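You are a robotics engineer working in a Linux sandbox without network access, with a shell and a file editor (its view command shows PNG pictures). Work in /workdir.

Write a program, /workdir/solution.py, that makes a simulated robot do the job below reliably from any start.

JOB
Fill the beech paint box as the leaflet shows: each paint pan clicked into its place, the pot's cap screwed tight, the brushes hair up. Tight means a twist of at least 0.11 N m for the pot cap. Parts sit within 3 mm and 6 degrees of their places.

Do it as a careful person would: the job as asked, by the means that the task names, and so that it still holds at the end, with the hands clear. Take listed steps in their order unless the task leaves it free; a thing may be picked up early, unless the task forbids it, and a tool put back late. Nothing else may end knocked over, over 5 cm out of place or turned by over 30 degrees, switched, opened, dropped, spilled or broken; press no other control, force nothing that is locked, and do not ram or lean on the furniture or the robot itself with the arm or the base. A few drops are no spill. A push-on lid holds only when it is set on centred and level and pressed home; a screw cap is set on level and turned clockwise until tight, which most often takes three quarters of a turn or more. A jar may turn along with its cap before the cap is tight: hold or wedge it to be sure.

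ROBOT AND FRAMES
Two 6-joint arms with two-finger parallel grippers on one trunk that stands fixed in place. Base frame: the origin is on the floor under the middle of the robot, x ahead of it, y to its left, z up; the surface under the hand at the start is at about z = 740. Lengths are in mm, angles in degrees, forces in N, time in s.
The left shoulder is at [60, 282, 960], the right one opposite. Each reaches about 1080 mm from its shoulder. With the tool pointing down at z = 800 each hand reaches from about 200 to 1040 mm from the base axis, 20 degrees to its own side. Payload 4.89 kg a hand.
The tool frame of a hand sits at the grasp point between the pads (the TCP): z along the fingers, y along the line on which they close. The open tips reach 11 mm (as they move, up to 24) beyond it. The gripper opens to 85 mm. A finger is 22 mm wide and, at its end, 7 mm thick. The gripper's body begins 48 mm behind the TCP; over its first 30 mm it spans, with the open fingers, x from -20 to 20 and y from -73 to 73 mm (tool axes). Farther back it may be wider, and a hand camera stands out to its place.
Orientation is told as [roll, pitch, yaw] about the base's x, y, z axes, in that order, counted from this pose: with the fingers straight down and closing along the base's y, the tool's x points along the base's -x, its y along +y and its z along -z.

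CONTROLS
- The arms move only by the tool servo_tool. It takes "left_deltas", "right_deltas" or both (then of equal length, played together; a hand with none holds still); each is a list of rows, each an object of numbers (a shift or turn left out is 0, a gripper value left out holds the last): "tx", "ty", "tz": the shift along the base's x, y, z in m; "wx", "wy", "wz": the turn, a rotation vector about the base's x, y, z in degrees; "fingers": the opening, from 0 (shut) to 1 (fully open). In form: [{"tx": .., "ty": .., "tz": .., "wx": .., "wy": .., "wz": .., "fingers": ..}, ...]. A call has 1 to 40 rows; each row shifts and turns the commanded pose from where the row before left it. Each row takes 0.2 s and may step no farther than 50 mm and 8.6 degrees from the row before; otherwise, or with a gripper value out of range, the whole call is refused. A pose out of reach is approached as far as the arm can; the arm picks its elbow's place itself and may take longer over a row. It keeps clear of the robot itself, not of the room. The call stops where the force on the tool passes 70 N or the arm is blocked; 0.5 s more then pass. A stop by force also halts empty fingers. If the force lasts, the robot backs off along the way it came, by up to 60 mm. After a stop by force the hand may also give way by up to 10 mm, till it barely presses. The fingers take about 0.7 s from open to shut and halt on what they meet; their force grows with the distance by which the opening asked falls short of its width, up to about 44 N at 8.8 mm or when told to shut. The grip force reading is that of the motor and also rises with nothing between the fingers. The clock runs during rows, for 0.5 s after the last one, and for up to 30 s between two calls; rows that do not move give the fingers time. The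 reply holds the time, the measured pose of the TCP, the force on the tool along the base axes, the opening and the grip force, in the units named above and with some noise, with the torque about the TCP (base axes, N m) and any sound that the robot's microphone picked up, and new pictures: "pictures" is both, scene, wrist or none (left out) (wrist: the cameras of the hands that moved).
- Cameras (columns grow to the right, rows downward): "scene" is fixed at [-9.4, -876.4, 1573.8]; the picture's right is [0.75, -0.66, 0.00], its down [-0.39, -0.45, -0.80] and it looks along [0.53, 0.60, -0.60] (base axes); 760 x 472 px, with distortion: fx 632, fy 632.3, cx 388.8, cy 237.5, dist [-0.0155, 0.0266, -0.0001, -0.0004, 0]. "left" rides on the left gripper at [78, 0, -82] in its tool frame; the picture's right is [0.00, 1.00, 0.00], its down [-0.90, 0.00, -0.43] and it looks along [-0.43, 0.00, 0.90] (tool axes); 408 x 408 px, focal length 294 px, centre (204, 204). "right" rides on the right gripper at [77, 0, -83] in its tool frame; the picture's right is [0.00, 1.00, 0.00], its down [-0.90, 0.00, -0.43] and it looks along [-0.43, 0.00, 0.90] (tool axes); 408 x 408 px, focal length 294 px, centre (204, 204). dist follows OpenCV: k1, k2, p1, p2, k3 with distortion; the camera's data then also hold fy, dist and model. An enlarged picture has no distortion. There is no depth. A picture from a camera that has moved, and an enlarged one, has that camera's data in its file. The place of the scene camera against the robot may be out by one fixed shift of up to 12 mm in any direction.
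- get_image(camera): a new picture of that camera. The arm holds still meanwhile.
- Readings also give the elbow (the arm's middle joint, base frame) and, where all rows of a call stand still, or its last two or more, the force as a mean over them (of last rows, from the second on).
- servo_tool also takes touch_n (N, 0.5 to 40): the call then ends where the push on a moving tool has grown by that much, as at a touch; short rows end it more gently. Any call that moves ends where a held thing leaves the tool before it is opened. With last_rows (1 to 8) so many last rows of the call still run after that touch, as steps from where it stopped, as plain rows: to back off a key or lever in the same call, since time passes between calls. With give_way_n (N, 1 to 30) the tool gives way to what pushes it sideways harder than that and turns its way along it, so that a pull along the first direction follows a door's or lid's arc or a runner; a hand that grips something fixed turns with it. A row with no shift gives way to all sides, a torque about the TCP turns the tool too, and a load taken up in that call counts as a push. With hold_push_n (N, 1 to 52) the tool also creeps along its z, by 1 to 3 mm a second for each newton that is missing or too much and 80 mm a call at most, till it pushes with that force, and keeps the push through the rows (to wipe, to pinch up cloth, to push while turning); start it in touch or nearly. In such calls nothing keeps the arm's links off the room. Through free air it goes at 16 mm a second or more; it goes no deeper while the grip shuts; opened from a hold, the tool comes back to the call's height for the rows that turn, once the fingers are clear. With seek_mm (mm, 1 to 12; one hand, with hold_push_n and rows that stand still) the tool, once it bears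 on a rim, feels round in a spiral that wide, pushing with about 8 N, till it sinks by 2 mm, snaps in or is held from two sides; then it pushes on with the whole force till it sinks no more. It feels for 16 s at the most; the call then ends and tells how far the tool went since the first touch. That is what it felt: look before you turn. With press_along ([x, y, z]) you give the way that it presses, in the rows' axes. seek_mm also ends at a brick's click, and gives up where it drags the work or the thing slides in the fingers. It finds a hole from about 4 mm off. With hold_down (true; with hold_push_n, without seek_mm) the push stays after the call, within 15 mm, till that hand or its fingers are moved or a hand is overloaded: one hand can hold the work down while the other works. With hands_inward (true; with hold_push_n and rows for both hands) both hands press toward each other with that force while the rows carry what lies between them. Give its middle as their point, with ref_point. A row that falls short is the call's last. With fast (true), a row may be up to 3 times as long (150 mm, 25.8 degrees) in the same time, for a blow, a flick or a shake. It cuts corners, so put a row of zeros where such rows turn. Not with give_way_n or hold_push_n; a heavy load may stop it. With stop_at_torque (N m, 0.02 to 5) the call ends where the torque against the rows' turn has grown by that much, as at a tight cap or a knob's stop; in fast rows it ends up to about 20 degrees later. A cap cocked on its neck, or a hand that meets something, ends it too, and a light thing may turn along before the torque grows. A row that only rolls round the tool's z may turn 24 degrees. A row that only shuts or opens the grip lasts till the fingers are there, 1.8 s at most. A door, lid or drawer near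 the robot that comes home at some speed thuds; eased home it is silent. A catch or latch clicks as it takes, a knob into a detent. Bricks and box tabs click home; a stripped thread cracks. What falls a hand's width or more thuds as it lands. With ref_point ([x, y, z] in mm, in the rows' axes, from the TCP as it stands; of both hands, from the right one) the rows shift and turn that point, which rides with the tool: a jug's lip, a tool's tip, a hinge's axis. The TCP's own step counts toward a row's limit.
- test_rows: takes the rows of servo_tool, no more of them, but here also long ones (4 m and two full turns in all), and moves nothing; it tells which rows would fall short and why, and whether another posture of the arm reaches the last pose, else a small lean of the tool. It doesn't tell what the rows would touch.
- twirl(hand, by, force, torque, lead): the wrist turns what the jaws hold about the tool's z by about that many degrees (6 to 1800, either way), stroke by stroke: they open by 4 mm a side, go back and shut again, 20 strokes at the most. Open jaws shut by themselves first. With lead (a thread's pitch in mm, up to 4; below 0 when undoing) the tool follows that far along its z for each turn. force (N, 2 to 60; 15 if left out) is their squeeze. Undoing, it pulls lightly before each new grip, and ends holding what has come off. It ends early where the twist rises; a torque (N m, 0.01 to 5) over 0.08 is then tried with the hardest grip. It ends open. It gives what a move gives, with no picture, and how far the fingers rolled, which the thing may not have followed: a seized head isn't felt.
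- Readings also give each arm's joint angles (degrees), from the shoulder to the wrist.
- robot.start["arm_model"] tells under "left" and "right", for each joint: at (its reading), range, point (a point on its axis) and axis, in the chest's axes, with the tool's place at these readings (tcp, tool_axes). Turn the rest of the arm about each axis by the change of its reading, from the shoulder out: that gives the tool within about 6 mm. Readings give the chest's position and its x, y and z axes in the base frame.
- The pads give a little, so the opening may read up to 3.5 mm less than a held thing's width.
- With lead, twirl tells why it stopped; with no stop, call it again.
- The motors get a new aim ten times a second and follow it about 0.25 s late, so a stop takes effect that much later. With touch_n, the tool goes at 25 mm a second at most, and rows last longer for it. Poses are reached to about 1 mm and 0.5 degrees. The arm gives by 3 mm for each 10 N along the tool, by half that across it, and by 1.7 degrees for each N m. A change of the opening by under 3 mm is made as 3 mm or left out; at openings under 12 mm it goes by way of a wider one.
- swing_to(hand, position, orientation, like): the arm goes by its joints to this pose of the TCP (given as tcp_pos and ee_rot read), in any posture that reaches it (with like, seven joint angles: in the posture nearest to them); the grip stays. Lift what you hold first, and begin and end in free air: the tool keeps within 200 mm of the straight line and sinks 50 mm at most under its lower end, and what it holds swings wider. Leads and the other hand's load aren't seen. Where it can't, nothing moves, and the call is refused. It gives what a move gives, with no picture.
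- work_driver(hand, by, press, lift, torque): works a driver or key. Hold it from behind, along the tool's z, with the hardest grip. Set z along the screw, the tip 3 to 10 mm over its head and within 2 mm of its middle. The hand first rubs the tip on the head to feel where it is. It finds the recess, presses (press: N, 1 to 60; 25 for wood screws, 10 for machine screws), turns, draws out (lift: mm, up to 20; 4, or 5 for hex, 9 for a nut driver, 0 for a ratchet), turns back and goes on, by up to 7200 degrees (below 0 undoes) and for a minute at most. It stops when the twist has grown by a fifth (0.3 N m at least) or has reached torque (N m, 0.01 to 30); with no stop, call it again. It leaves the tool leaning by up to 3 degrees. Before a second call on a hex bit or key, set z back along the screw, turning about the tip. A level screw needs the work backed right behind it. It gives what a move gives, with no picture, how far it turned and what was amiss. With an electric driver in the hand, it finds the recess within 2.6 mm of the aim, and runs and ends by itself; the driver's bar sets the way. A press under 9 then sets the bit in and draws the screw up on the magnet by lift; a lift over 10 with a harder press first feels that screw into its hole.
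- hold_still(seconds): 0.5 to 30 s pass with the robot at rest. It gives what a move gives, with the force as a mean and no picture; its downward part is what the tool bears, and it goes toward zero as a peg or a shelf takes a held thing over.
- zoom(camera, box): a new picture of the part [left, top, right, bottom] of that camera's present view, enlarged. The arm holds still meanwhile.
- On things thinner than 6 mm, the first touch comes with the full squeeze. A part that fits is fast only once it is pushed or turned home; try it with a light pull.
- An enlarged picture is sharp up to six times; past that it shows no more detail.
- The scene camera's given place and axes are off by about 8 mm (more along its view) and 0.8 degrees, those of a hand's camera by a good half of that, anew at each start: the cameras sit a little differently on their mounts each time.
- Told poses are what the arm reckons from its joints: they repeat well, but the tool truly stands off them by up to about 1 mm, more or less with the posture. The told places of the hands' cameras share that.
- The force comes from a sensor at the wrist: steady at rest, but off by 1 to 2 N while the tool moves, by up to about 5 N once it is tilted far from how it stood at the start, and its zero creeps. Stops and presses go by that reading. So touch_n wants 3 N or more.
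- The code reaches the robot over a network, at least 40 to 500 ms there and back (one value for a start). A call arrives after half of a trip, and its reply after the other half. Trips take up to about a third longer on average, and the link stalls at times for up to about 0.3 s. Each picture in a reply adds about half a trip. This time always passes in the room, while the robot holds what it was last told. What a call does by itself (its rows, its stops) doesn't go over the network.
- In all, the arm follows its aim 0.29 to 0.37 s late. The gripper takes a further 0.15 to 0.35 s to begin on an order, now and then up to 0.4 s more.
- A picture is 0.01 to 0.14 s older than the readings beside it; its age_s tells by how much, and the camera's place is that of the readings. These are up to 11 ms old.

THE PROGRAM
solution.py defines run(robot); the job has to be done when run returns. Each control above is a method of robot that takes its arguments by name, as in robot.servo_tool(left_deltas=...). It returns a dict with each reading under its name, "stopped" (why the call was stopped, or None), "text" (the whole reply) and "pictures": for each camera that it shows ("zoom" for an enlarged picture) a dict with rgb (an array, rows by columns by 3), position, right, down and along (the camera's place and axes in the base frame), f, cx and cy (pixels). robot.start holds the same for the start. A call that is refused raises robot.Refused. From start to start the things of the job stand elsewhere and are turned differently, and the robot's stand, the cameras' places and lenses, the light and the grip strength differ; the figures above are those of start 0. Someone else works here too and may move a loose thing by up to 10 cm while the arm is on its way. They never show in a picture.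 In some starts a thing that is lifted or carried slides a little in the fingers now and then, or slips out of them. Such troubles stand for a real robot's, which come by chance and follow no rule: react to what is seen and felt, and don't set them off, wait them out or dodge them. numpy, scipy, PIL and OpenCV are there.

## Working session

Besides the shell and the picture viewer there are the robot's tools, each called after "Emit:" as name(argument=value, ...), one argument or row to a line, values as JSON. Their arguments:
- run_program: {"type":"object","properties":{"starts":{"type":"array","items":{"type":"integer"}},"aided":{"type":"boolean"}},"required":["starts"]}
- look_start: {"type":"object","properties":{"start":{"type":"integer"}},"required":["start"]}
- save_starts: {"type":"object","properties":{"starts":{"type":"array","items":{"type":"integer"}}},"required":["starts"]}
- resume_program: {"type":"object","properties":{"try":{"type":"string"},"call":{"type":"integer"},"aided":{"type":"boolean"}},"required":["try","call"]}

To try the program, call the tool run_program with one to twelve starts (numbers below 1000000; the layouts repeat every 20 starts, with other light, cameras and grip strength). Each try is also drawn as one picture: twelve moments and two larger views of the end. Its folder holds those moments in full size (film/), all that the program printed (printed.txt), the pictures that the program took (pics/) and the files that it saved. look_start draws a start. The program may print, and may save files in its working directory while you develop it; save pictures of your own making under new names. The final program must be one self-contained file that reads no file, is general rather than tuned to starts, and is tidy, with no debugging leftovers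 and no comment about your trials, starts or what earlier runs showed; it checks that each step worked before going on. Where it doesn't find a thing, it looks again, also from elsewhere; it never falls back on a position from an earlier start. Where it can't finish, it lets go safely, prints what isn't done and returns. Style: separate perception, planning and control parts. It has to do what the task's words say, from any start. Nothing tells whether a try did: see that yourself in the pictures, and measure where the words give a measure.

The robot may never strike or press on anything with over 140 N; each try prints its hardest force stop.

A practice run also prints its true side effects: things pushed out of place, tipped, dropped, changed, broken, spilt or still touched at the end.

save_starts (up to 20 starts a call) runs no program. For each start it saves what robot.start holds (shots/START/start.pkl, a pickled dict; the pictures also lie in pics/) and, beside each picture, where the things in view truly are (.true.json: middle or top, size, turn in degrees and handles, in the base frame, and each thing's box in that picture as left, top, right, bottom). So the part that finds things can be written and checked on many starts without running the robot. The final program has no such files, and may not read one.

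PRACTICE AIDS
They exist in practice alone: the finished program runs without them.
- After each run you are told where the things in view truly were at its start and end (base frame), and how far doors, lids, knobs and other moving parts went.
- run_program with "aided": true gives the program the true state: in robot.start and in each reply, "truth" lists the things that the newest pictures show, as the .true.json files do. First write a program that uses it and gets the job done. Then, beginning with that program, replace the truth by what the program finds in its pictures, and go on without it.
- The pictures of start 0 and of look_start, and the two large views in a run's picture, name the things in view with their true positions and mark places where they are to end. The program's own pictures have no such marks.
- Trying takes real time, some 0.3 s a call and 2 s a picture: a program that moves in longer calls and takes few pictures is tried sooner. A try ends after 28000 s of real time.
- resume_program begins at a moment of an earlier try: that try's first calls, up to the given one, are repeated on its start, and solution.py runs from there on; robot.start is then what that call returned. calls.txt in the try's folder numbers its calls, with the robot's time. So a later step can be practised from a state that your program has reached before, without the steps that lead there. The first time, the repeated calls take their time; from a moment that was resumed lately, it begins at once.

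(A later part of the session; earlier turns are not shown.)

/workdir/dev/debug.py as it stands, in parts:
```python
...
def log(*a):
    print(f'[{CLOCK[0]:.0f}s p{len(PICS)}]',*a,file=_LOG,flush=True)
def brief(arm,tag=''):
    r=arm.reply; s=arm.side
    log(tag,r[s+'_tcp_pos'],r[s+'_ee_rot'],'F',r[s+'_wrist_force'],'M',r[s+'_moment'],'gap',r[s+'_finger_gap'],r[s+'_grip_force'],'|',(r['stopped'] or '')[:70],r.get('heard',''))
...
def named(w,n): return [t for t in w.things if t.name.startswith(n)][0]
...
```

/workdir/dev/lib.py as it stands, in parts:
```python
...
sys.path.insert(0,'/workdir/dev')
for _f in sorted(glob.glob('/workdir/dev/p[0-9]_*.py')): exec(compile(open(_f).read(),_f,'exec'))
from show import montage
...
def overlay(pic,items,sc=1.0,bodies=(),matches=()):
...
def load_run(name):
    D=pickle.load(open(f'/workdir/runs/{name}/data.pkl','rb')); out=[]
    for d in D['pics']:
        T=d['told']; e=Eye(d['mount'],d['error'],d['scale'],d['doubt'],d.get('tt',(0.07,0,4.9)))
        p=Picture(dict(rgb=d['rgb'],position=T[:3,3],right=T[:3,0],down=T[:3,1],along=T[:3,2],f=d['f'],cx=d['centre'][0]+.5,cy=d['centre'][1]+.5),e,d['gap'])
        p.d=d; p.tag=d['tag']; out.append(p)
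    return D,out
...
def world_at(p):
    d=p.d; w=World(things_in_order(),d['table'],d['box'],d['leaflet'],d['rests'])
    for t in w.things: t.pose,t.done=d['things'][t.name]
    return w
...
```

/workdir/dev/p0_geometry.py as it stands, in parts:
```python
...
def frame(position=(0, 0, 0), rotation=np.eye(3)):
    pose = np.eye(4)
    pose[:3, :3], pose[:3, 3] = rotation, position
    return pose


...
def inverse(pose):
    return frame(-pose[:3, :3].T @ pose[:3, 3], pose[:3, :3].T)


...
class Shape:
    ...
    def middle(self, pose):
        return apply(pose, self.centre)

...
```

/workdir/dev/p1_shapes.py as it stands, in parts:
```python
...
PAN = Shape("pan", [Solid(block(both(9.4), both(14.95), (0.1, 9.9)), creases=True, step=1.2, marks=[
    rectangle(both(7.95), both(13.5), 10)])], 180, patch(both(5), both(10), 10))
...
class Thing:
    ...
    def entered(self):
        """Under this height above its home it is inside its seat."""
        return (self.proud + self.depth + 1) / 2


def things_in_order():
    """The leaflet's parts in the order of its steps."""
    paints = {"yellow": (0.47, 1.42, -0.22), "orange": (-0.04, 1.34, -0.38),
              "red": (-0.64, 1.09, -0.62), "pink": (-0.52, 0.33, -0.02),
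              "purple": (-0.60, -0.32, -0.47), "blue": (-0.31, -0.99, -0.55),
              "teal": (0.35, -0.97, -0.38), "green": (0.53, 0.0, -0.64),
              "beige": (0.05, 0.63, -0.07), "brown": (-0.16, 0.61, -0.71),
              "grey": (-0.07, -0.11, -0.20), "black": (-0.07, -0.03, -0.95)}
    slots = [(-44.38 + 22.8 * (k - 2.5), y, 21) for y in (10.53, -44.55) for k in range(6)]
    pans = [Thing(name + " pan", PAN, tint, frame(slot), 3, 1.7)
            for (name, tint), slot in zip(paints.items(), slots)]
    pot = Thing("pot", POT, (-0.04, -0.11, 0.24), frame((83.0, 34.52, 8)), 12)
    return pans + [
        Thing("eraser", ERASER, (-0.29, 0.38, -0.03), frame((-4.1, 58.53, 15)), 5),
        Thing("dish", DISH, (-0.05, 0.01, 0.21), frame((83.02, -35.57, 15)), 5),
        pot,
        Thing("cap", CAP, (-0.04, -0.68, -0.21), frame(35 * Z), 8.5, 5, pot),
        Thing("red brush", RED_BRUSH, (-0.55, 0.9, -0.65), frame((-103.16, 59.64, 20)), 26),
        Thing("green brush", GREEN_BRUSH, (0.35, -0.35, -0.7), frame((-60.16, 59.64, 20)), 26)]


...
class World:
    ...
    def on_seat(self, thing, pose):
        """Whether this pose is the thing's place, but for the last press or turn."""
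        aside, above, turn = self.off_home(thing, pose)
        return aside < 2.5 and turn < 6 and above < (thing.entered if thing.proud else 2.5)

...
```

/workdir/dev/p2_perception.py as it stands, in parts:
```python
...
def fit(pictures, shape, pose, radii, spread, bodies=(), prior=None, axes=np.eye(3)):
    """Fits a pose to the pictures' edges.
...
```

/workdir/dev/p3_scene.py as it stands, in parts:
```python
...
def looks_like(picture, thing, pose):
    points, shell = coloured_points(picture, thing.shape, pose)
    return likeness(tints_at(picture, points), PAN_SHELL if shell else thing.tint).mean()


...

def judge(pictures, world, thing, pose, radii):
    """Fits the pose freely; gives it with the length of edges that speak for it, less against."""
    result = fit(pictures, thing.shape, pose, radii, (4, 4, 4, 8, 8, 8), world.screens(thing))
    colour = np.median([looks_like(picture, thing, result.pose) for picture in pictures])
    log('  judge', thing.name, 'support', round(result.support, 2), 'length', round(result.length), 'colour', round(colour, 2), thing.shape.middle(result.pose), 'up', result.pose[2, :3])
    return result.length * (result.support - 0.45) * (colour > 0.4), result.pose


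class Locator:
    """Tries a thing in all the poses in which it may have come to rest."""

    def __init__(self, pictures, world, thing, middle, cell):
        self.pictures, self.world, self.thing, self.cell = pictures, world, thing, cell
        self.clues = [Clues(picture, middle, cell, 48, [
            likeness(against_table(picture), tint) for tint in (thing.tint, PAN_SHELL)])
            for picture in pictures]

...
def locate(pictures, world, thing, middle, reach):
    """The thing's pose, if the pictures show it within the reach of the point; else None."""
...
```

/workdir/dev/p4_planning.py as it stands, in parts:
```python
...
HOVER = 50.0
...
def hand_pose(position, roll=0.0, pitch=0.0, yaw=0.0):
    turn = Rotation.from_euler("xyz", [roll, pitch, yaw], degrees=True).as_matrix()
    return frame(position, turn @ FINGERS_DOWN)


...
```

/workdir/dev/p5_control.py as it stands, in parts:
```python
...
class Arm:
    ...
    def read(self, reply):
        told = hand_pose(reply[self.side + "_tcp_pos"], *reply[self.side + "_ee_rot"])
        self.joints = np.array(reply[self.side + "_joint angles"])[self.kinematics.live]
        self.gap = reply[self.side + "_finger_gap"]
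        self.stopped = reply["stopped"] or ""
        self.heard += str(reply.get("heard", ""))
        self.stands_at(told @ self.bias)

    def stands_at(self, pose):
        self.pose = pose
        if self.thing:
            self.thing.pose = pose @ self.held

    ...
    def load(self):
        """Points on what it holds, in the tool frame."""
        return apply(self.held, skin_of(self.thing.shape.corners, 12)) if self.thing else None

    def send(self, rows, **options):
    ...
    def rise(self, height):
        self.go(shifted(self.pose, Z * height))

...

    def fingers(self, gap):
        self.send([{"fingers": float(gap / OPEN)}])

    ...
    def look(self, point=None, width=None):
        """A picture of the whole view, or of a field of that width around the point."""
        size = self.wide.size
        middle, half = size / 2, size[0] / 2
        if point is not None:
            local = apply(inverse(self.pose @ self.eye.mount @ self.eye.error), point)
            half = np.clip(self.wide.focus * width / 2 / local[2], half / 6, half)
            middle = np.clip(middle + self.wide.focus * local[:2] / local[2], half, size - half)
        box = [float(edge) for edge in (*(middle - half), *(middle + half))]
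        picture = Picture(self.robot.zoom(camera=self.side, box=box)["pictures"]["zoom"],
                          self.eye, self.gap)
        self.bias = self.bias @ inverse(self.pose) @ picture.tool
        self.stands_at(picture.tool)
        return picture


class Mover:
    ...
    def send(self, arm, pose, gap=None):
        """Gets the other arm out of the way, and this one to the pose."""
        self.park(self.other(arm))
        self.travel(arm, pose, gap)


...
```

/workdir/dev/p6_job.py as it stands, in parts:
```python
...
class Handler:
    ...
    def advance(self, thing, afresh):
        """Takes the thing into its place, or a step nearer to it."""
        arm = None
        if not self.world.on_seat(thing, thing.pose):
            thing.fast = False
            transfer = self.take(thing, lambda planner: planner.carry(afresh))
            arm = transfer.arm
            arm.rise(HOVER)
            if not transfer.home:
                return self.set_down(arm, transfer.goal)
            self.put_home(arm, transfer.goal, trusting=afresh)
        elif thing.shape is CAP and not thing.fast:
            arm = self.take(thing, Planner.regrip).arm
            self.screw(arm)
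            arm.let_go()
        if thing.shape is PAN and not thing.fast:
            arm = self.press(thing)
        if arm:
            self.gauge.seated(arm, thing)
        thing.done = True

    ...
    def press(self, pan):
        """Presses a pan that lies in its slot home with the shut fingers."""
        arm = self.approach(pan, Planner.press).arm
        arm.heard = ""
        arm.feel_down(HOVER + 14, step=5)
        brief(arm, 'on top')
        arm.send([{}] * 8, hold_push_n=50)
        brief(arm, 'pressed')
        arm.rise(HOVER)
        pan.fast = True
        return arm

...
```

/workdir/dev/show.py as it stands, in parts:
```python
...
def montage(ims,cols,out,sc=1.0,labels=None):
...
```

```bash
cd /workdir; cut -c1-210 runs/013_start0/log.txt | head -90; python3 - <<'E'
import pickle,numpy as np
C=pickle.load(open('/workdir/runs/013_start0/check.pkl','rb'))
for k,c in list(C.items())[:3]: print(k,c['tag'],[np.linalg.det(a['bias'][:3,:3]) for a in c['arms']])
E
```

```text
[33s p8] find_box 0.71 [680.   2. 740.   0.   0. 100.]
[33s p8] find_leaflet 0.74 [892.  -34.  740.    0.    0.    0.5]
[39s p11] view_box 0.87 [ 6.89 -8.1   4.84 -0.69 -0.89  1.12]
[45s p14] view_box 0.91 [-1.22 -0.07  2.07 -0.05  0.56  0.56]
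[50s p17] view_box 0.88 [ 1.23  0.89  4.25 -0.28  0.51  0.5 ]
[56s p20] view_box 0.82 [10.98  2.34  3.15  0.9  -0.64  1.07]
[61s p23] view_box 0.9 [13.43 -3.32  2.67  0.66 -0.74  0.34]
[61s p23] calibrated right 1.2 [682.57   8.04 739.19   0.     0.   100.93] [ 1.64  3.61  5.21  0.32  0.88 -0.2 ]
[71s p24] touched 739.5803213400369 [682.53   8.05 739.46   0.23  -0.18 100.93] [ 1.63  3.61  4.92  0.32  0.88 -0.19]
[81s p27] view_box 0.88 [ 2.77 -3.73 -1.92  0.67  0.41 -0.21]
[86s p30] view_box 0.86 [ 0.99 -2.98 -3.98 -0.23  0.52 -0.64]
[91s p33] view_box 0.87 [-1.64  1.21 -4.51 -0.72  0.12 -0.25]
[97s p36] view_box 0.84 [-2.17  2.84 -3.72  0.21 -0.28 -0.68]
[102s p39] view_box 0.9 [-5.54 -1.74 -1.82 -0.   -0.63 -0.25]
[102s p39] calibrated left 0.5 [682.88   7.31 740.82   0.     0.   100.97] [-0.99  7.27 -3.9   0.61  0.08 -0.53]
[113s p40] touched 740.1053656979134 [682.94   7.31 740.36   0.1   -0.07 100.97] [-0.98  7.22 -3.42  0.62  0.08 -0.53]
[113s p40] find_leaflet 0.8 [892.   -30.   739.91   0.     0.    -1.  ]
[155s p65] stock yellow pan 0.79 0.9 [846.5  404.08 745.67]
[155s p65] stock orange pan 0.82 0.4 [778.73 237.39 745.76]
[155s p65] stock red pan 0.79 0.5 [850.04 102.52 745.72]
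[155s p65] stock pink pan 0.81 0.4 [562.03 239.73 745.41]
[155s p65] stock purple pan 0.82 0.3 [717.67 227.73 745.88]
[155s p65] stock blue pan 0.82 0.6 [778.67 305.52 745.82]
[155s p65] stock teal pan 0.83 0.6 [564.34 421.14 745.96]
[155s p65] stock green pan 0.77 0.2 [922.61 288.63 745.73]
[155s p65] stock beige pan 0.79 0.3 [640.12 230.52 745.53]
[155s p65] stock brown pan 0.78 0.4 [816.39 -19.52 745.49]
[155s p65] stock grey pan 0.8 0.2 [750.28 188.58 745.88]
[155s p65] stock black pan 0.81 0.4 [721.39 341.39 745.55]
[155s p65] stock eraser 0.66 0.3 [ 572.8  -169.71  747.41]
[155s p65] stock dish 0.78 0.2 [ 657.96 -215.7   748.8 ]
[155s p65] stock pot 0.64 0.2 [ 884.11 -343.77  761.53]
[155s p65] stock cap 0.77 0.3 [ 593.54 -332.77  746.79]
[155s p65] stock red brush 0.72 1.0 [ 753.31 -278.19  755.34]
[155s p65] stock green brush 0.57 3.0 [ 797.08 -268.22  755.44]
[166s p68]   judge red brush support 0.57 length 835 colour 0.93 [ 753.05 -277.47  755.87] up [ 1.   -0.04  0.01]
[166s p68]   judge red brush support 0.56 length 823 colour 0.91 [ 753.13 -279.31  753.38] up [ 0.92 -0.39 -0.07]
[166s p68]   judge red brush support 0.0 length 0 colour 0.05 [ 644.06 -105.47  825.67] up [0. 0. 1.]
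[166s p68] locate red brush evidence 99 [ 753.05 -277.47  755.87] up [ 1.   -0.04  0.01]
[179s p71]   judge green brush support 0.48 length 828 colour 0.95 [ 801.36 -269.04  755.62] up [ 1.   -0.02 -0.01]
[179s p71]   judge green brush support 0.57 length 829 colour 0.95 [ 801.57 -271.62  755.74] up [ 0.94  0.34 -0.01]
[179s p71]   judge green brush support 0.0 length 0 colour 0.1 [635.88 -63.26 824.4 ] up [0. 0. 1.]
[179s p71] locate green brush evidence 97 [ 801.57 -271.62  755.74] up [ 0.94  0.34 -0.01]
[179s p71] checkpoint 114 yellow pan
[179s p71] plan yellow pan left True [  0.    0.   28.4   0.  180.    0. ] 30 [691.91 -94.27 766.16]
[190s p72] lying yellow pan 0.85 0.99 [-0.84 -0.54  0.66 -0.   -0.14  0.  ]
[198s p72] gripped [845.5, 403.6, 769.5] [-0.3, -0.1, 39.7] F [0.2, 0.1, 0.6] M [-0.02, 0.01, 0.02] gap 30.1 44.1 |  
[198s p73] grip 0.78 212 [ 0.16 -0.05  0.02 -0.   -0.05 -0.07] [ -0.5   -0.02  28.62  -0.03 179.94  -0.49]
[205s p74] load 0.78 0.02 0.24 [-0.    0.02  0.    0.    0.03  0.23]
[205s p75] box 0.95 1354 [-0.37  0.16  0.07  0.01  0.09 -0.01]
[208s p76] load 0.8 0.03 0.09 [-0.02  0.    0.02  0.   -0.02  0.09]
[208s p77] box 0.94 957 [ 0.13 -0.19  0.02  0.07  0.01 -0.03]
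[208s p77] miss [0.25 0.03 6.97 0.25 0.41 0.27]
[211s p77] touch at 1.3 [691.8, -94.5, 791.8] [-0.1, 0.4, -78.8] F [0.7, 0.2, 0.9] M [-0.04, 0.05, 0.0] gap 30.1 44.2 | stopped in row 4 (left hand): the force on the tool changed by as much 
[214s p77] press 1.3 [692.0, -94.5, 791.8] [-0.2, 0.4, -78.8] F [-0.4, 0.4, 1.8] M [-0.04, -0.02, 0.02] gap 30.1 43.3 | stopped in row 9 (left hand): the force on the tool changed by as much 
[217s p77] plan yellow pan left False [  0.    0.   39.7   0.  180.    0. ] 0 [692.26 -94.84 767.72]
[219s p78] lying yellow pan 0.86 1.0 [-0.48  0.06  0.44  0.01 -0.1   0.06]
[224s p78] on top [692.3, -95.6, 796.1] [-0.1, 0.3, -78.8] F [0.1, -0.2, 2.1] M [0.0, -0.02, 0.01] gap 0.0 33.9 | stopped in row 13 (left hand): the force on the tool changed by as muc 
[226s p78] pressed [691.8, -95.5, 794.6] [0.3, 0.3, -78.9] F [-13.1, 9.4, 50.1] M [0.2, 0.33, 0.01] gap 0.0 33.8 |  snap
[228s p78] missed [691.7, -95.2, 818.7] [0.0, 0.3, -78.9] F [0.1, 0.1, -0.3] M [-0.01, 0.0, 0.0] gap 0.0 36.4 |  
[228s p78] TROUBLE yellow pan the arm did not get where it was sent
[232s p81] view_box 0.93 [-0.07  0.22 -0.18 -0.07 -0.09  0.06]
[232s p81] find yellow pan [692.23 -94.35 768.16] 105
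[245s p84]   judge yellow pan support 0.21 length 376 colour 1.0 [ 665.12 -200.38  770.5 ] up [ 1. -0.  0.]
[245s p84]   judge yellow pan support 0.25 length 314 colour 1.0 [ 662.22 -201.96  759.57] up [-0.03  0.   -1.  ]
[245s p84]   judge yellow pan support 0.32 length 337 colour 1.0 [ 664.38 -199.58  774.12] up [-0.02  1.    0.03]
[245s p84]   judge yellow pan support 0.19 length 395 colour 0.88 [ 584.47 -158.59  750.92] up [ 1.    0.01 -0.01]
[245s p84]   judge yellow pan support 0.45 length 274 colour 0.91 [678.5  -96.46 764.98] up [0.04 1.   0.09]
[245s p84]   judge yellow pan support 0.44 length 449 colour 0.51 [ 694.04 -102.92  774.63] up [ 1.   -0.   -0.05]
[245s p84]   judge yellow pan support 0.96 length 305 colour 0.0 [691.8  -93.84 767.12] up [ 0.01 -0.02 -1.  ]
[245s p84]   judge yellow pan support 0.98 length 554 colour 0.99 [691.84 -93.9  767.01] up [0. 0. 1.]
[245s p84]   judge yellow pan support 0.3 length 323 colour 1.0 [ 663.75 -203.35  769.2 ] up [ 0.57  0.78 -0.25]
[245s p84]   judge yellow pan support 0.27 length 322 colour 1.0 [ 662.76 -201.63  760.07] up [-0.07  0.04 -1.  ]
[245s p84]   judge yellow pan support 0.25 length 242 colour 1.0 [ 664.29 -200.23  771.61] up [-0.08  0.99  0.08]
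[245s p84]   judge yellow pan support 0.4 length 392 colour 0.72 [ 584.7  -160.85  751.01] up [ 0.99 -0.09  0.12]
[245s p84]   judge yellow pan support 0.63 length 478 colour 0.97 [688.56 -94.19 765.44] up [0.07 0.5  0.86]
[245s p84]   judge yellow pan support 0.49 length 638 colour 0.85 [691.95 -94.57 770.  ] up [ 0.66 -0.04  0.75]
[245s p84]   judge yellow pan support 0.96 length 305 colour 0.0 [691.79 -93.85 767.11] up [ 0.01 -0.02 -1.  ]
[245s p84]   judge yellow pan support 0.98 length 554 colour 0.99 [691.84 -93.88 767.01] up [0.01 0.   1.  ]
[245s p84]   judge yellow pan support 0.98 length 554 colour 0.99 [691.84 -93.9  767.  ] up [0. 0. 1.]
[245s p84] locate yellow pan evidence 293 [691.84 -93.9  767.  ] up [0. 0. 1.]
[266s p87]   judge yellow pan support 0.29 length 301 colour 0.64 [ 688.29 -103.17  765.31] up [-0.03  1.    0.03]
[266s p87]   judge yellow pan support 0.4 length 302 colour 0.74 [ 693.55 -101.97  762.78] up [ 1.   -0.01 -0.05]
[266s p87]   judge yellow pan support 0.64 length 283 colour 0.61 [687.16 -71.05 759.86] up [-0.04 -0.   -1.  ]
[266s p87]   judge yellow pan support 0.98 length 551 colour 1.0 [692.03 -94.   766.99] up [-0. -0.  1.]
[266s p87]   judge yellow pan support 0.22 length 291 colour 0.62 [ 688.74 -102.54  763.27] up [-0.14  0.99  0.02]
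[266s p87]   judge yellow pan support 0.44 length 380 colour 0.89 [ 693.35 -103.68  762.67] up [ 0.93 -0.1   0.36]
[266s p87]   judge yellow pan support 0.55 length 202 colour 0.61 [687.11 -70.85 760.21] up [ 0.23  0.02 -0.97]
[266s p87]   judge yellow pan support 0.98 length 551 colour 1.0 [692.03 -94.   766.99] up [-0. -0.  1.]
[266s p87]   judge yellow pan support 0.98 length 551 colour 1.0 [692.03 -94.   766.99] up [-0.  0.  1.]
114 yellow pan [np.float64(0.9999999999968325), np.float64(1.000000000278407)]
298 orange pan [np.float64(8.904258712314924e-07), np.float64(1.0002919757505684)]
306 inspect [np.float64(7.929691475886992e-13), np.float64(1.0002919757505684)]
```

```bash
cd /workdir; grep -v "judge\|stock" runs/013_start1/log.txt | cut -c1-210 | sed -n 1,125p
```

```text
[31s p8] find_box 0.62 [680. -62. 740.   0.   0. -85.]
[31s p8] find_leaflet 0.74 [ 824. -182.  740.    0.    0.   -1.]
[38s p11] view_box 0.85 [-0.71  5.89 -8.84  0.77  0.23 -3.85]
[43s p14] view_box 0.88 [ 2.52 10.27 -2.83  0.67  0.05 -3.62]
[48s p17] view_box 0.84 [ 0.09  0.37 -8.42  0.13 -0.5  -3.86]
[53s p20] view_box 0.84 [-8.65 -2.99 -3.78 -0.5   0.11 -3.55]
[57s p23] view_box 0.84 [-10.42   4.67  -4.2   -0.32   0.58  -3.43]
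[57s p23] calibrated right 0.6 [682.6  -59.38 739.76   0.     0.   -88.74] [ 0.44  4.61 -5.17 -0.27  0.58  0.03]
[66s p24] touched 740.7916328146148 [682.55 -59.5  740.5    0.15  -0.01 -88.74] [ 0.56  4.61 -5.91 -0.27  0.58  0.03]
[77s p27] view_box 0.9 [-7.63 -0.01  2.37  0.22  0.1  -0.05]
[80s p30] view_box 0.85 [-5.13 -5.74  2.67 -0.06  0.22  0.05]
[85s p33] view_box 0.82 [ 3.28 -7.87 -0.39 -0.25  0.07 -0.  ]
[89s p36] view_box 0.85 [ 5.85 -4.77  4.08 -0.2  -0.17 -0.11]
[94s p39] view_box 0.86 [-0.39  5.69  6.04  0.04 -0.23 -0.11]
[94s p39] calibrated left 0.6 [682.74 -59.93 740.11   0.     0.   -88.69] [ 6.33  1.85  4.24 -0.25  0.07 -0.09]
[103s p40] touched 739.6724348745838 [682.83 -59.96 739.78   0.06  -0.05 -88.69] [ 6.36  1.82  4.58 -0.25  0.07 -0.09]
[103s p40] find_leaflet 0.75 [ 832.   -178.    740.14    0.      0.     -1.  ]
[157s p69] locate red brush evidence 219 [ 690.08 -355.66  756.4 ] up [ 0.94 -0.35 -0.01]
[169s p72] locate green brush evidence 265 [ 733.91 -333.95  755.15] up [ 1.   -0.08 -0.01]
[169s p72] checkpoint 116 yellow pan
[169s p72] plan yellow pan left True [  0.    0.   28.4 180.   -0.    0. ] 30 [691.01  41.64 765.8 ]
[180s p73] lying yellow pan 0.83 1.0 [0.59 0.59 0.54 0.   0.18 0.05]
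[187s p73] gripped [785.2, 400.8, 768.5] [0.0, -0.4, -37.7] F [0.5, 1.2, 0.6] M [-0.15, 0.08, -0.02] gap 30.0 28.6 |  
[187s p74] grip 0.8 211 [-0.55  0.25  0.   -0.01 -0.   -0.09] [   0.29   -0.25   28.82 -179.96   -0.14    0.15]
[193s p75] load 0.79 0.04 0.1 [-0.03  0.02  0.01 -0.    0.05  0.08]
[193s p76] box 0.75 1256 [ 0.51 -0.09 -0.29 -0.03  0.06 -0.01]
[196s p77] load 0.73 0.07 0.16 [-0.07  0.02  0.01 -0.    0.05  0.15]
[196s p78] box 0.66 979 [-0.22 -0.11  0.45 -0.05 -0.11 -0.05]
[196s p78] miss [-0.16  0.26  7.26 -0.14  0.03  0.19]
[198s p78] touch at 1.2 [690.1, 41.1, 790.6] [0.2, -0.2, -88.5] F [-0.3, 0.3, 1.3] M [-0.06, -0.07, -0.02] gap 30.0 28.7 | stopped in row 4 (left hand): the force on the tool changed by as much 
[201s p78] press -0.0 [690.5, 41.0, 789.4] [0.1, -0.3, -88.5] F [0.1, 0.8, 1.3] M [-0.14, 0.05, -0.03] gap 30.0 29.1 | stopped in row 9 (left hand): the force on the tool changed by as much snap
[204s p79] seated 0.95 182 0.99 [-0.34  0.1   0.11  0.22  0.74  0.25]
[205s p79] checkpoint 136 orange pan
[205s p79] plan orange pan left True [  0.    0.   28.4 180.   -0.    0. ] 30 [691.46  18.57 765.87]
[208s p80] lying orange pan 0.85 1.0 [-0.18  0.19  0.32  0.01  0.08  0.08]
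[215s p80] gripped [721.3, 361.0, 767.6] [0.0, 0.0, -138.9] F [0.1, 0.8, 0.7] M [-0.08, 0.02, -0.02] gap 30.0 28.9 |  
[215s p81] grip 0.67 211 [-0.46  0.33 -0.   -0.    0.02  0.3 ] [ -1.08  -0.33  27.7  179.92  -0.11   0.17]
[220s p82] load 0.74 0.03 0.21 [ 0.02 -0.01  0.02  0.    0.05  0.2 ]
[220s p83] box 0.85 1422 [-0.19 -0.03 -0.04  0.03  0.09  0.08]
[223s p84] load 0.66 0.08 0.07 [0.07 0.02 0.02 0.   0.03 0.06]
[223s p85] box 0.81 914 [-0.04  0.1   0.32 -0.03 -0.2   0.03]
[223s p85] miss [ 0.09 -0.32  6.55  0.03 -0.15  0.46]
[226s p85] touch at 1.4 [691.4, 19.9, 789.7] [-0.1, 0.1, -88.3] F [0.2, 0.0, 1.3] M [0.01, 0.07, -0.02] gap 30.0 28.6 | stopped in row 4 (left hand): the force on the tool changed by as much 
[228s p85] press -0.1 [690.9, 19.4, 788.2] [0.0, 0.1, -88.3] F [-0.3, -0.5, 1.7] M [0.07, 0.01, -0.07] gap 30.0 29.0 | stopped in row 8 (left hand): the force on the tool changed by as much snap
[231s p86] seated 0.95 181 0.99 [-0.33 -0.11  0.09  0.19  0.43  0.26]
[233s p86] checkpoint 155 red pan
[233s p86] plan red pan left True [  0.    0.   28.4 180.   -0.    0. ] 30 [691.91  -3.93 766.07]
[235s p87] lying red pan 0.85 0.98 [-0.46  0.26  0.26  0.    0.09 -0.09]
[242s p87] gripped [721.7, 225.8, 768.3] [0.0, -0.3, -90.8] F [0.5, 0.4, 0.0] M [-0.03, 0.08, -0.02] gap 30.0 28.9 |  
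[242s p88] grip 0.79 211 [-0.43  0.43  0.02  0.01  0.01 -0.46] [ -0.39  -0.42  28.47 179.99   0.13   0.1 ]
[246s p89] load 0.73 0.05 0.19 [-0.05 -0.02  0.01  0.   -0.03  0.19]
[246s p90] box 0.77 1710 [-0.12  0.19 -0.14  0.12  0.16 -0.02]
[249s p91] load 0.81 0.03 0.19 [ 0.01 -0.    0.03  0.   -0.    0.19]
[249s p92] box 0.82 1108 [-0.15 -0.2   0.03 -0.04 -0.01  0.01]
[249s p92] miss [-0.24 -0.11  6.95 -0.09  0.03  0.35]
[252s p92] touch at 1.1 [691.8, -3.7, 790.6] [0.2, 0.0, -88.2] F [0.8, 0.9, 1.1] M [-0.12, 0.1, -0.02] gap 30.0 29.1 | stopped in row 4 (left hand): the force on the tool changed by as much 
[254s p92] press -0.1 [691.7, -3.8, 789.4] [0.1, -0.1, -88.3] F [0.5, 1.0, 0.2] M [-0.13, 0.05, -0.07] gap 30.0 28.7 | stopped in row 9 (left hand): the force on the tool changed by as much snap
[257s p93] seated 0.95 181 0.99 [-0.28 -0.13  0.06  0.13  0.32  0.46]
[259s p93] checkpoint 174 pink pan
[259s p93] plan pink pan left True [  0.    0.   28.4 180.   -0.    0. ] 30 [692.41 -26.52 766.13]
[262s p94] lying pink pan 0.84 1.0 [-0.22  0.35  0.27  0.01  0.08 -0.07]
[268s p94] gripped [938.4, 157.3, 767.7] [0.2, -0.3, -110.6] F [0.1, 1.1, 0.7] M [-0.12, 0.01, -0.02] gap 30.0 28.6 |  
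[268s p95] grip 0.81 211 [-0.94  0.31  0.01 -0.   -0.04 -0.04] [  -1.28   -0.32   28.34 -179.91    0.03    0.17]
[274s p96] load 0.66 0.02 0.12 [-0.01 -0.02  0.01 -0.01  0.03  0.12]
[274s p97] box 0.84 1639 [ 0.33 -0.02 -0.19  0.05 -0.02 -0.06]
[277s p98] load 0.69 0.03 0.12 [ 0.02  0.01  0.02 -0.    0.01  0.12]
[277s p99] box 0.91 952 [-0.25  0.1  -0.03 -0.11  0.09  0.05]
[277s p99] miss [-0.26 -0.44  7.96 -0.09 -0.02  0.08]
[280s p100] load 0.71 0.03 0.15 [ 0.03  0.01  0.02 -0.    0.01  0.15]
[280s p101] box 0.93 916 [ 0.11  0.11 -0.01 -0.01  0.01 -0.02]
[280s p101] miss [-0.04 -0.11  6.66 -0.1  -0.01  0.08]
[282s p101] touch at 0.8 [692.4, -25.3, 790.2] [0.3, -0.1, -88.6] F [1.0, 0.5, 0.3] M [-0.06, 0.15, -0.02] gap 30.0 29.4 | stopped in row 4 (left hand): the force on the tool changed by as much 
[285s p101] press -0.7 [692.2, -25.6, 788.7] [0.2, -0.2, -88.6] F [1.0, 1.0, 0.2] M [-0.17, 0.14, -0.04] gap 30.0 28.7 | stopped in row 9 (left hand): the force on the tool changed by as much snap
[288s p102] seated 0.95 182 1.0 [-0.4   0.25  0.12  0.21  1.21 -0.01]
[289s p102] checkpoint 196 purple pan
[289s p102] plan purple pan left True [  0.    0.   28.4 180.   -0.    0. ] 30 [693.17 -49.53 765.89]
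[293s p103] lying purple pan 0.84 1.0 [ 0.5   0.07  0.44 -0.    0.13  0.01]
[300s p103] gripped [550.1, 242.5, 768.8] [-0.2, -0.1, -67.0] F [1.0, -0.1, 3.2] M [-0.12, 0.15, -0.01] gap 30.0 28.8 |  
[300s p104] grip 0.77 211 [ 0.99  0.37  0.02 -0.    0.01  0.01] [ -0.26  -0.35  28.63 179.79   0.32   0.19]
[305s p105] load 0.8 0.02 0.03 [ 0.02  0.01 -0.   -0.    0.02  0.01]
[305s p106] box 0.89 1524 [-0.05  0.01  0.2   0.14 -0.09 -0.04]
[308s p107] load 0.74 0.04 0.1 [0.02 0.01 0.03 0.   0.06 0.08]
[308s p108] box 0.93 906 [ 0.04 -0.17 -0.34 -0.09  0.05  0.06]
[308s p108] miss [ 0.16 -0.48  7.48 -0.18  0.06  0.08]
[311s p109] load 0.73 0.04 0.1 [0.02 0.02 0.03 0.   0.06 0.08]
[311s p110] box 0.92 891 [-0.    0.12  0.06  0.02  0.   -0.04]
[311s p110] miss [-0.05 -0.11  6.43 -0.14  0.08  0.11]
[313s p110] touch at 1.6 [692.6, -49.2, 791.1] [0.1, 0.0, -88.4] F [0.4, 0.8, 0.7] M [-0.1, 0.07, -0.02] gap 30.0 28.9 | stopped in row 4 (left hand): the force on the tool changed by as much 
[316s p110] press 0.5 [692.8, -49.1, 790.0] [0.0, 0.0, -88.5] F [0.9, 0.6, 2.7] M [-0.13, 0.21, -0.05] gap 30.0 28.5 | stopped in row 9 (left hand): the force on the tool changed by as much snap
[319s p111] seated 0.95 181 1.0 [-0.28  0.28  0.11  0.28  1.12  0.14]
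[321s p111] checkpoint 218 blue pan
[321s p111] plan blue pan left True [  0.    0.   28.4 180.   -0.    0. ] 30 [693.63 -72.3  765.81]
[323s p112] lying blue pan 0.84 1.0 [-0.54  0.1   0.35  0.02  0.08  0.04]
[329s p112] gripped [660.3, -247.3, 768.4] [0.0, -0.2, -89.9] F [0.6, 0.6, 1.1] M [-0.08, 0.08, -0.03] gap 30.0 28.5 |  
[329s p113] grip 0.79 211 [ 0.26  0.35 -0.02 -0.01  0.02  0.29] [  0.46  -0.34  27.84 179.87  -0.16  -0.15]
[333s p114] load 0.79 0.05 0.04 [-0.04 -0.01 -0.02 -0.01 -0.   -0.04]
[333s p115] box 0.9 1480 [ 0.01 -0.09 -0.04  0.1  -0.13 -0.02]
[336s p116] load 0.82 0.04 0.02 [ 0.03 -0.01 -0.02 -0.    0.01  0.02]
[336s p117] box 0.96 843 [ 0.01  0.17  0.11 -0.09  0.15  0.04]
[336s p117] miss [ 0.19 -0.03  6.93 -0.48 -0.22 -0.13]
[339s p117] touch at 2.7 [693.1, -72.5, 791.1] [0.5, 0.1, -88.9] F [1.7, 1.2, 0.8] M [-0.14, 0.26, -0.02] gap 30.0 28.8 | stopped in row 4 (left hand): the force on the tool changed by as much 
[341s p117] press 1.0 [693.6, -72.4, 789.4] [0.4, 0.0, -88.9] F [0.4, 1.0, 0.2] M [-0.11, 0.17, 0.0] gap 30.0 28.6 | stopped in row 8 (left hand): the force on the tool changed by as much snap
[344s p118] seated 0.95 182 1.0 [-0.51 -0.2   0.1   0.17  0.67 -0.1 ]
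[346s p118] checkpoint 237 teal pan
[346s p118] plan teal pan left True [  0.    0.   28.4 180.   -0.    0. ] 30 [636.02  40.37 765.94]
[348s p119] lying teal pan 0.84 0.99 [-0.21  0.32  0.3   0.01  0.1   0.02]
[354s p119] gripped [654.8, 101.2, 768.4] [0.4, -0.4, -85.8] F [0.2, 0.2, 1.0] M [-0.01, 0.05, -0.01] gap 30.0 28.9 |  
[354s p120] grip 0.77 210 [ 0.04  0.2  -0.02 -0.01 -0.   -0.16] [   0.16   -0.23   28.06 -179.69    0.09    0.19]
[358s p121] load 0.8 0.38 0.23 [-0.06  0.37 -0.03  0.   -0.07  0.22]
[358s p122] box 0.72 1186 [ 0.57  0.48  0.    0.05 -0.07  0.02]
[361s p123] load 0.77 0.04 0.1 [-0.02  0.   -0.03 -0.01 -0.07 -0.07]
[361s p124] box 0.75 620 [-0.23 -0.03  0.63 -0.07 -0.06 -0.06]
[361s p124] miss [-0.16  0.13  6.38  0.    0.04 -0.12]
[363s p124] touch at 2.8 [636.3, 39.7, 790.7] [0.5, -0.3, -88.9] F [0.6, 1.1, 1.2] M [-0.14, 0.14, -0.02] gap 30.0 29.0 | stopped in row 4 (left hand): the force on the tool changed by as much 
[366s p124] press 1.4 [636.2, 39.7, 789.3] [0.4, -0.3, -88.9] F [0.6, 1.3, 1.4] M [-0.12, 0.19, -0.01] gap 30.0 28.8 | stopped in row 8 (left hand): the force on the tool changed by as much snap
[368s p125] seated 0.95 182 1.0 [-0.4  -0.05  0.07  0.1   0.48 -0.02]
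[370s p125] checkpoint 256 green pan
[370s p125] plan green pan left True [  0.    0.   28.4 180.   -0.    0. ] 30 [637.07  17.33 766.39]
[373s p126] lying green pan 0.79 1.0 [-0.29 -0.41  0.07  0.   -0.01  0.03]
[379s p126] gripped [453.1, 83.4, 768.2] [0.5, 0.1, -141.1] F [-0.1, 0.4, 0.4] M [-0.04, 0.0, -0.03] gap 30.0 28.9 |  
[379s p127] grip 0.43 81 [ 6.3   2.31  0.   -0.06  0.   -0.94] [   3.27   -3.19   23.77 -179.78   -1.5    -0.07]
[383s p128] load 0.0 0.0 0.0 [ 0.  0.  0. -0. -0. -0.]
[383s p129] box 0.88 1120 [ 0.18  0.05 -0.67 -0.02  0.03  0.  ]
[383s p129] TROUBLE green pan it slid in the fingers
[391s p129] set down [450.9, 77.5, 768.1] [0.4, -0.1, -139.8] F [-0.4, 0.4, 1.4] M [-0.05, 0.0, -0.03] gap 30.0 28.9 | stopped in row 13 (left hand): the force on the tool changed by as muc 
```

```bash
cd /workdir; cat > dev/ed.py <<'E'
def sub(path, a, b):
    path='/workdir/dev/'+path
    s=open(path).read(); assert s.count(a)==1,(path,a,s.count(a)); open(path,'w').write(s.replace(a,b))
E
python3 - <<'E'
exec(open('/workdir/dev/ed.py').read())
p='p5_control.py'
sub(p,'''        told = hand_pose(reply[self.side + "_tcp_pos"]''','''        self.told = hand_pose(reply[self.side + "_tcp_pos"]''')
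sub(p,"self.stands_at(told @ self.bias)","self.stands_at(self.told @ self.bias)")
sub(p,"self.bias = self.bias @ inverse(self.pose) @ picture.tool","self.bias = inverse(self.told) @ picture.tool")
sub(p,'''    def fingers(self, gap):''','''    def push_down(self, force):
        """Pushes with that force for a moment, and then eases off."""
        self.send([{}] * 8, hold_push_n=force)
        brief(self, 'pressed')
        self.send([{"tz": 0.04}])

    def fingers(self, gap):''')
p='p6_job.py'
sub(p,'''        arm.send([{}] * 8, hold_push_n=50)
        brief(arm, 'pressed')
        arm.rise(HOVER)
''','''        arm.push_down(50)
        arm.rise(HOVER - 15)
''')
sub(p,'''        if not self.world.on_seat(thing, thing.pose):
''','''        if not self.world.on_seat(thing, thing.pose) or (
                afresh and thing.shape is PAN and not thing.fast):
''')
sub('p1_shapes.py',"return (self.proud + self.depth + 1) / 2","return (self.proud + self.depth) / 2 + 1")
sub('p1_shapes.py',"frame(35 * Z), 8.5, 5, pot)","frame(35 * Z), 8, 5, pot)")
p='p3_scene.py'
s=open('/workdir/dev/'+p).read()
a=s.index('def judge('); b=s.index('class Locator')
s=s[:a]+'''def judge(pictures, world, thing, pose, radii):
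    """Fits the pose freely, and weighs the edges that speak for it against those that don't.

    In the weighing each picture may stand a little off, as the arm does.
    """
    shape, screens = thing.shape, world.screens(thing)
    pose = fit(pictures, shape, pose, radii, (4, 4, 4, 8, 8, 8), screens).pose
    views = [fit([picture], shape, pose, radii[-2:], (0.3, 0.3, 0.3, 0.1, 0.1, 0.1), screens)
             for picture in pictures]
    colour = np.median([looks_like(picture, thing, pose) for picture in pictures])
    log('  judge', thing.name, 'support', np.array([v.support for v in views]), 'length', round(sum(v.length for v in views)), 'colour', round(colour, 2), thing.shape.middle(pose), 'up', pose[2, :3])
    return sum(view.length * (view.support - 0.5) for view in views) * (colour > 0.4), pose


'''+s[b:]
open('/workdir/dev/'+p,'w').write(s)
E
cat > dev/t23.py <<'E'
# t23.py RUN name "[idx]" reach : reruns locate
exec(open('dev/lib.py').read())
D,P=load_run(sys.argv[1]); idx=eval(sys.argv[3]); w=world_at(P[idx[0]]); t=named(w,sys.argv[2]); t.pose=None; t0=time.time()
pose=locate([P[i] for i in idx],w,t,P[idx[0]].d['point'],int(sys.argv[4])); print(time.time()-t0)
montage([overlay(P[i],[(t.shape,pose)] if pose is not None else [],1.5) for i in idx],3,'viz/m.png',1)
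E
python3 dev/t23.py 013_start0 green\ b "[68,69,70]" 20;  python3 dev/t23.py 013_start0 yellow "[84,85,86]" 20; python3 dev/t23.py 013_start0 red\ b "[65,66,67]" 20; dev/build.sh dev/debug.py
```

```text
  judge green brush support [0.61 0.68 0.72] length 828 colour 0.95 [ 801.36 -269.04  755.62] up [ 1.   -0.02 -0.01]
  judge green brush support [0.71 0.77 0.81] length 828 colour 0.95 [ 801.57 -271.62  755.74] up [ 0.94  0.34 -0.01]
  judge green brush support [0. 0. 0.] length 0 colour 0.1 [635.88 -63.26 824.4 ] up [0. 0. 1.]
locate green brush evidence 220 [ 801.57 -271.62  755.74] up [ 0.94  0.34 -0.01]
2.299525737762451
  judge yellow pan support [0.05 0.34 0.44] length 301 colour 0.64 [ 688.29 -103.17  765.31] up [-0.03  1.    0.03]
  judge yellow pan support [0.52 0.5  0.16] length 302 colour 0.74 [ 693.55 -101.97  762.78] up [ 1.   -0.01 -0.05]
  judge yellow pan support [0.45 0.56 0.73] length 283 colour 0.61 [687.16 -71.05 759.86] up [-0.04 -0.   -1.  ]
  judge yellow pan support [0.94 0.95 0.94] length 551 colour 1.0 [692.03 -94.   766.99] up [-0. -0.  1.]
  judge yellow pan support [0.14 0.43 0.18] length 290 colour 0.62 [ 688.74 -102.54  763.27] up [-0.14  0.99  0.02]
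  judge yellow pan support [0.23 0.31 0.7 ] length 380 colour 0.89 [ 693.35 -103.68  762.67] up [ 0.93 -0.1   0.36]
  judge yellow pan support [0.51 0.67 0.29] length 184 colour 0.61 [687.11 -70.85 760.21] up [ 0.23  0.02 -0.97]
  judge yellow pan support [0.94 0.95 0.94] length 551 colour 1.0 [692.03 -94.   766.99] up [-0. -0.  1.]
  judge yellow pan support [0.94 0.95 0.94] length 551 colour 1.0 [692.03 -94.   766.99] up [-0.  0.  1.]
locate yellow pan evidence 244 [692.03 -94.   766.99] up [-0. -0.  1.]
5.076509714126587
  judge red brush support [0.57 0.7  0.74] length 834 colour 0.93 [ 753.05 -277.47  755.87] up [ 1.   -0.04  0.01]
  judge red brush support [0.8  0.57 0.44] length 823 colour 0.91 [ 753.13 -279.31  753.38] up [ 0.92 -0.39 -0.07]
  judge red brush support [0. 0. 0.] length 0 colour 0.05 [ 644.06 -105.47  825.67] up [0. 0. 1.]
locate red brush evidence 140 [ 753.05 -277.47  755.87] up [ 1.   -0.04  0.01]
2.0817575454711914
2195 solution.py
```

View /workdir/viz/m.png

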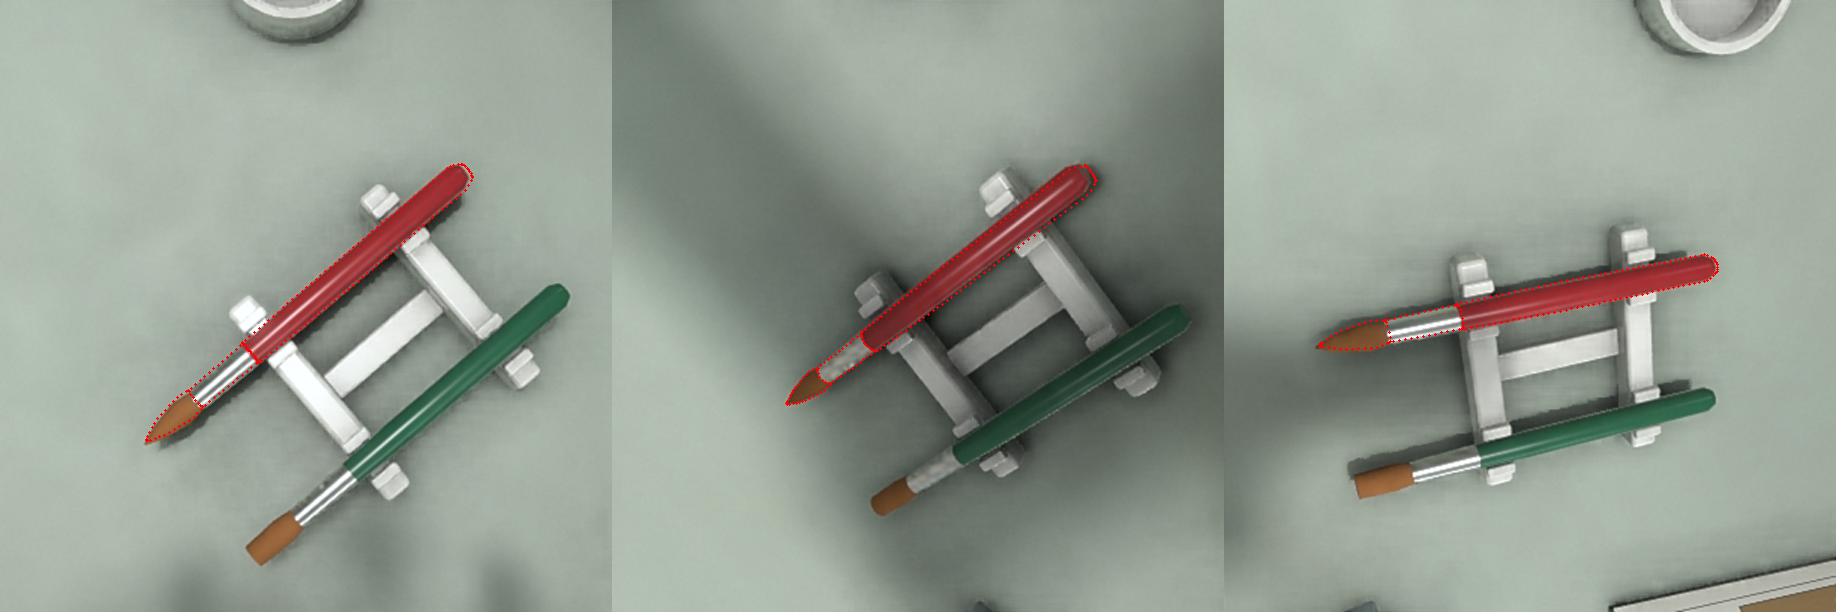

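```bash
cd /workdir && ls dev runs | head -100 && wc -l dev/p*.py dev/debug.py solution.py && cat dev/build.sh
```

```text
dev:
base.py
boxfit.pkl
build.sh
cols.pkl
debug.py
ed.py
exp1.py
exp2.py
exp3.py
exp4.py
eye0.pkl
fitbox.py
kin.py
lib.py
mont.py
old1
ortho.py
p0_geometry.py
p1_shapes.py
p2_perception.py
p3_scene.py
p4_planning.py
p5_control.py
p6_job.py
resume.py
show.py
t1.py
t10.py
t11.py
t12.py
t13.py
t14.py
t15.py
t16.py
t17.py
t18.py
t19.py
t2.py
t20.py
t21.py
t22.py
t23.py
t3.py
t4.py
t5.py
t6.py
t7.py
t8.py
t9.py

runs:
002_start0
003_start0
004_start0
005_start0
006_start0
007_start0
007_start1
007_start2
007_start3
007_start4
007_start5
007_start6
007_start7
007_start8
007_start9
008_start0
008_start4
009_start0
009_start1
009_start2
010_start0
010_start1
010_start2
011_start2
012_start0
013_start0
013_start1
013_start2
   231 dev/p0_geometry.py
   184 dev/p1_shapes.py
   295 dev/p2_perception.py
   312 dev/p3_scene.py
   432 dev/p4_planning.py
   356 dev/p5_control.py
   319 dev/p6_job.py
    66 dev/debug.py
  2195 solution.py
  4390 total
#!/bin/bash
# build.sh [extra files...]: concatenates the parts (and extras) into solution.py
cd /workdir; cat dev/p[0-9]_*.py "$@" > solution.py; python3 -m py_compile solution.py && wc -l solution.py
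```

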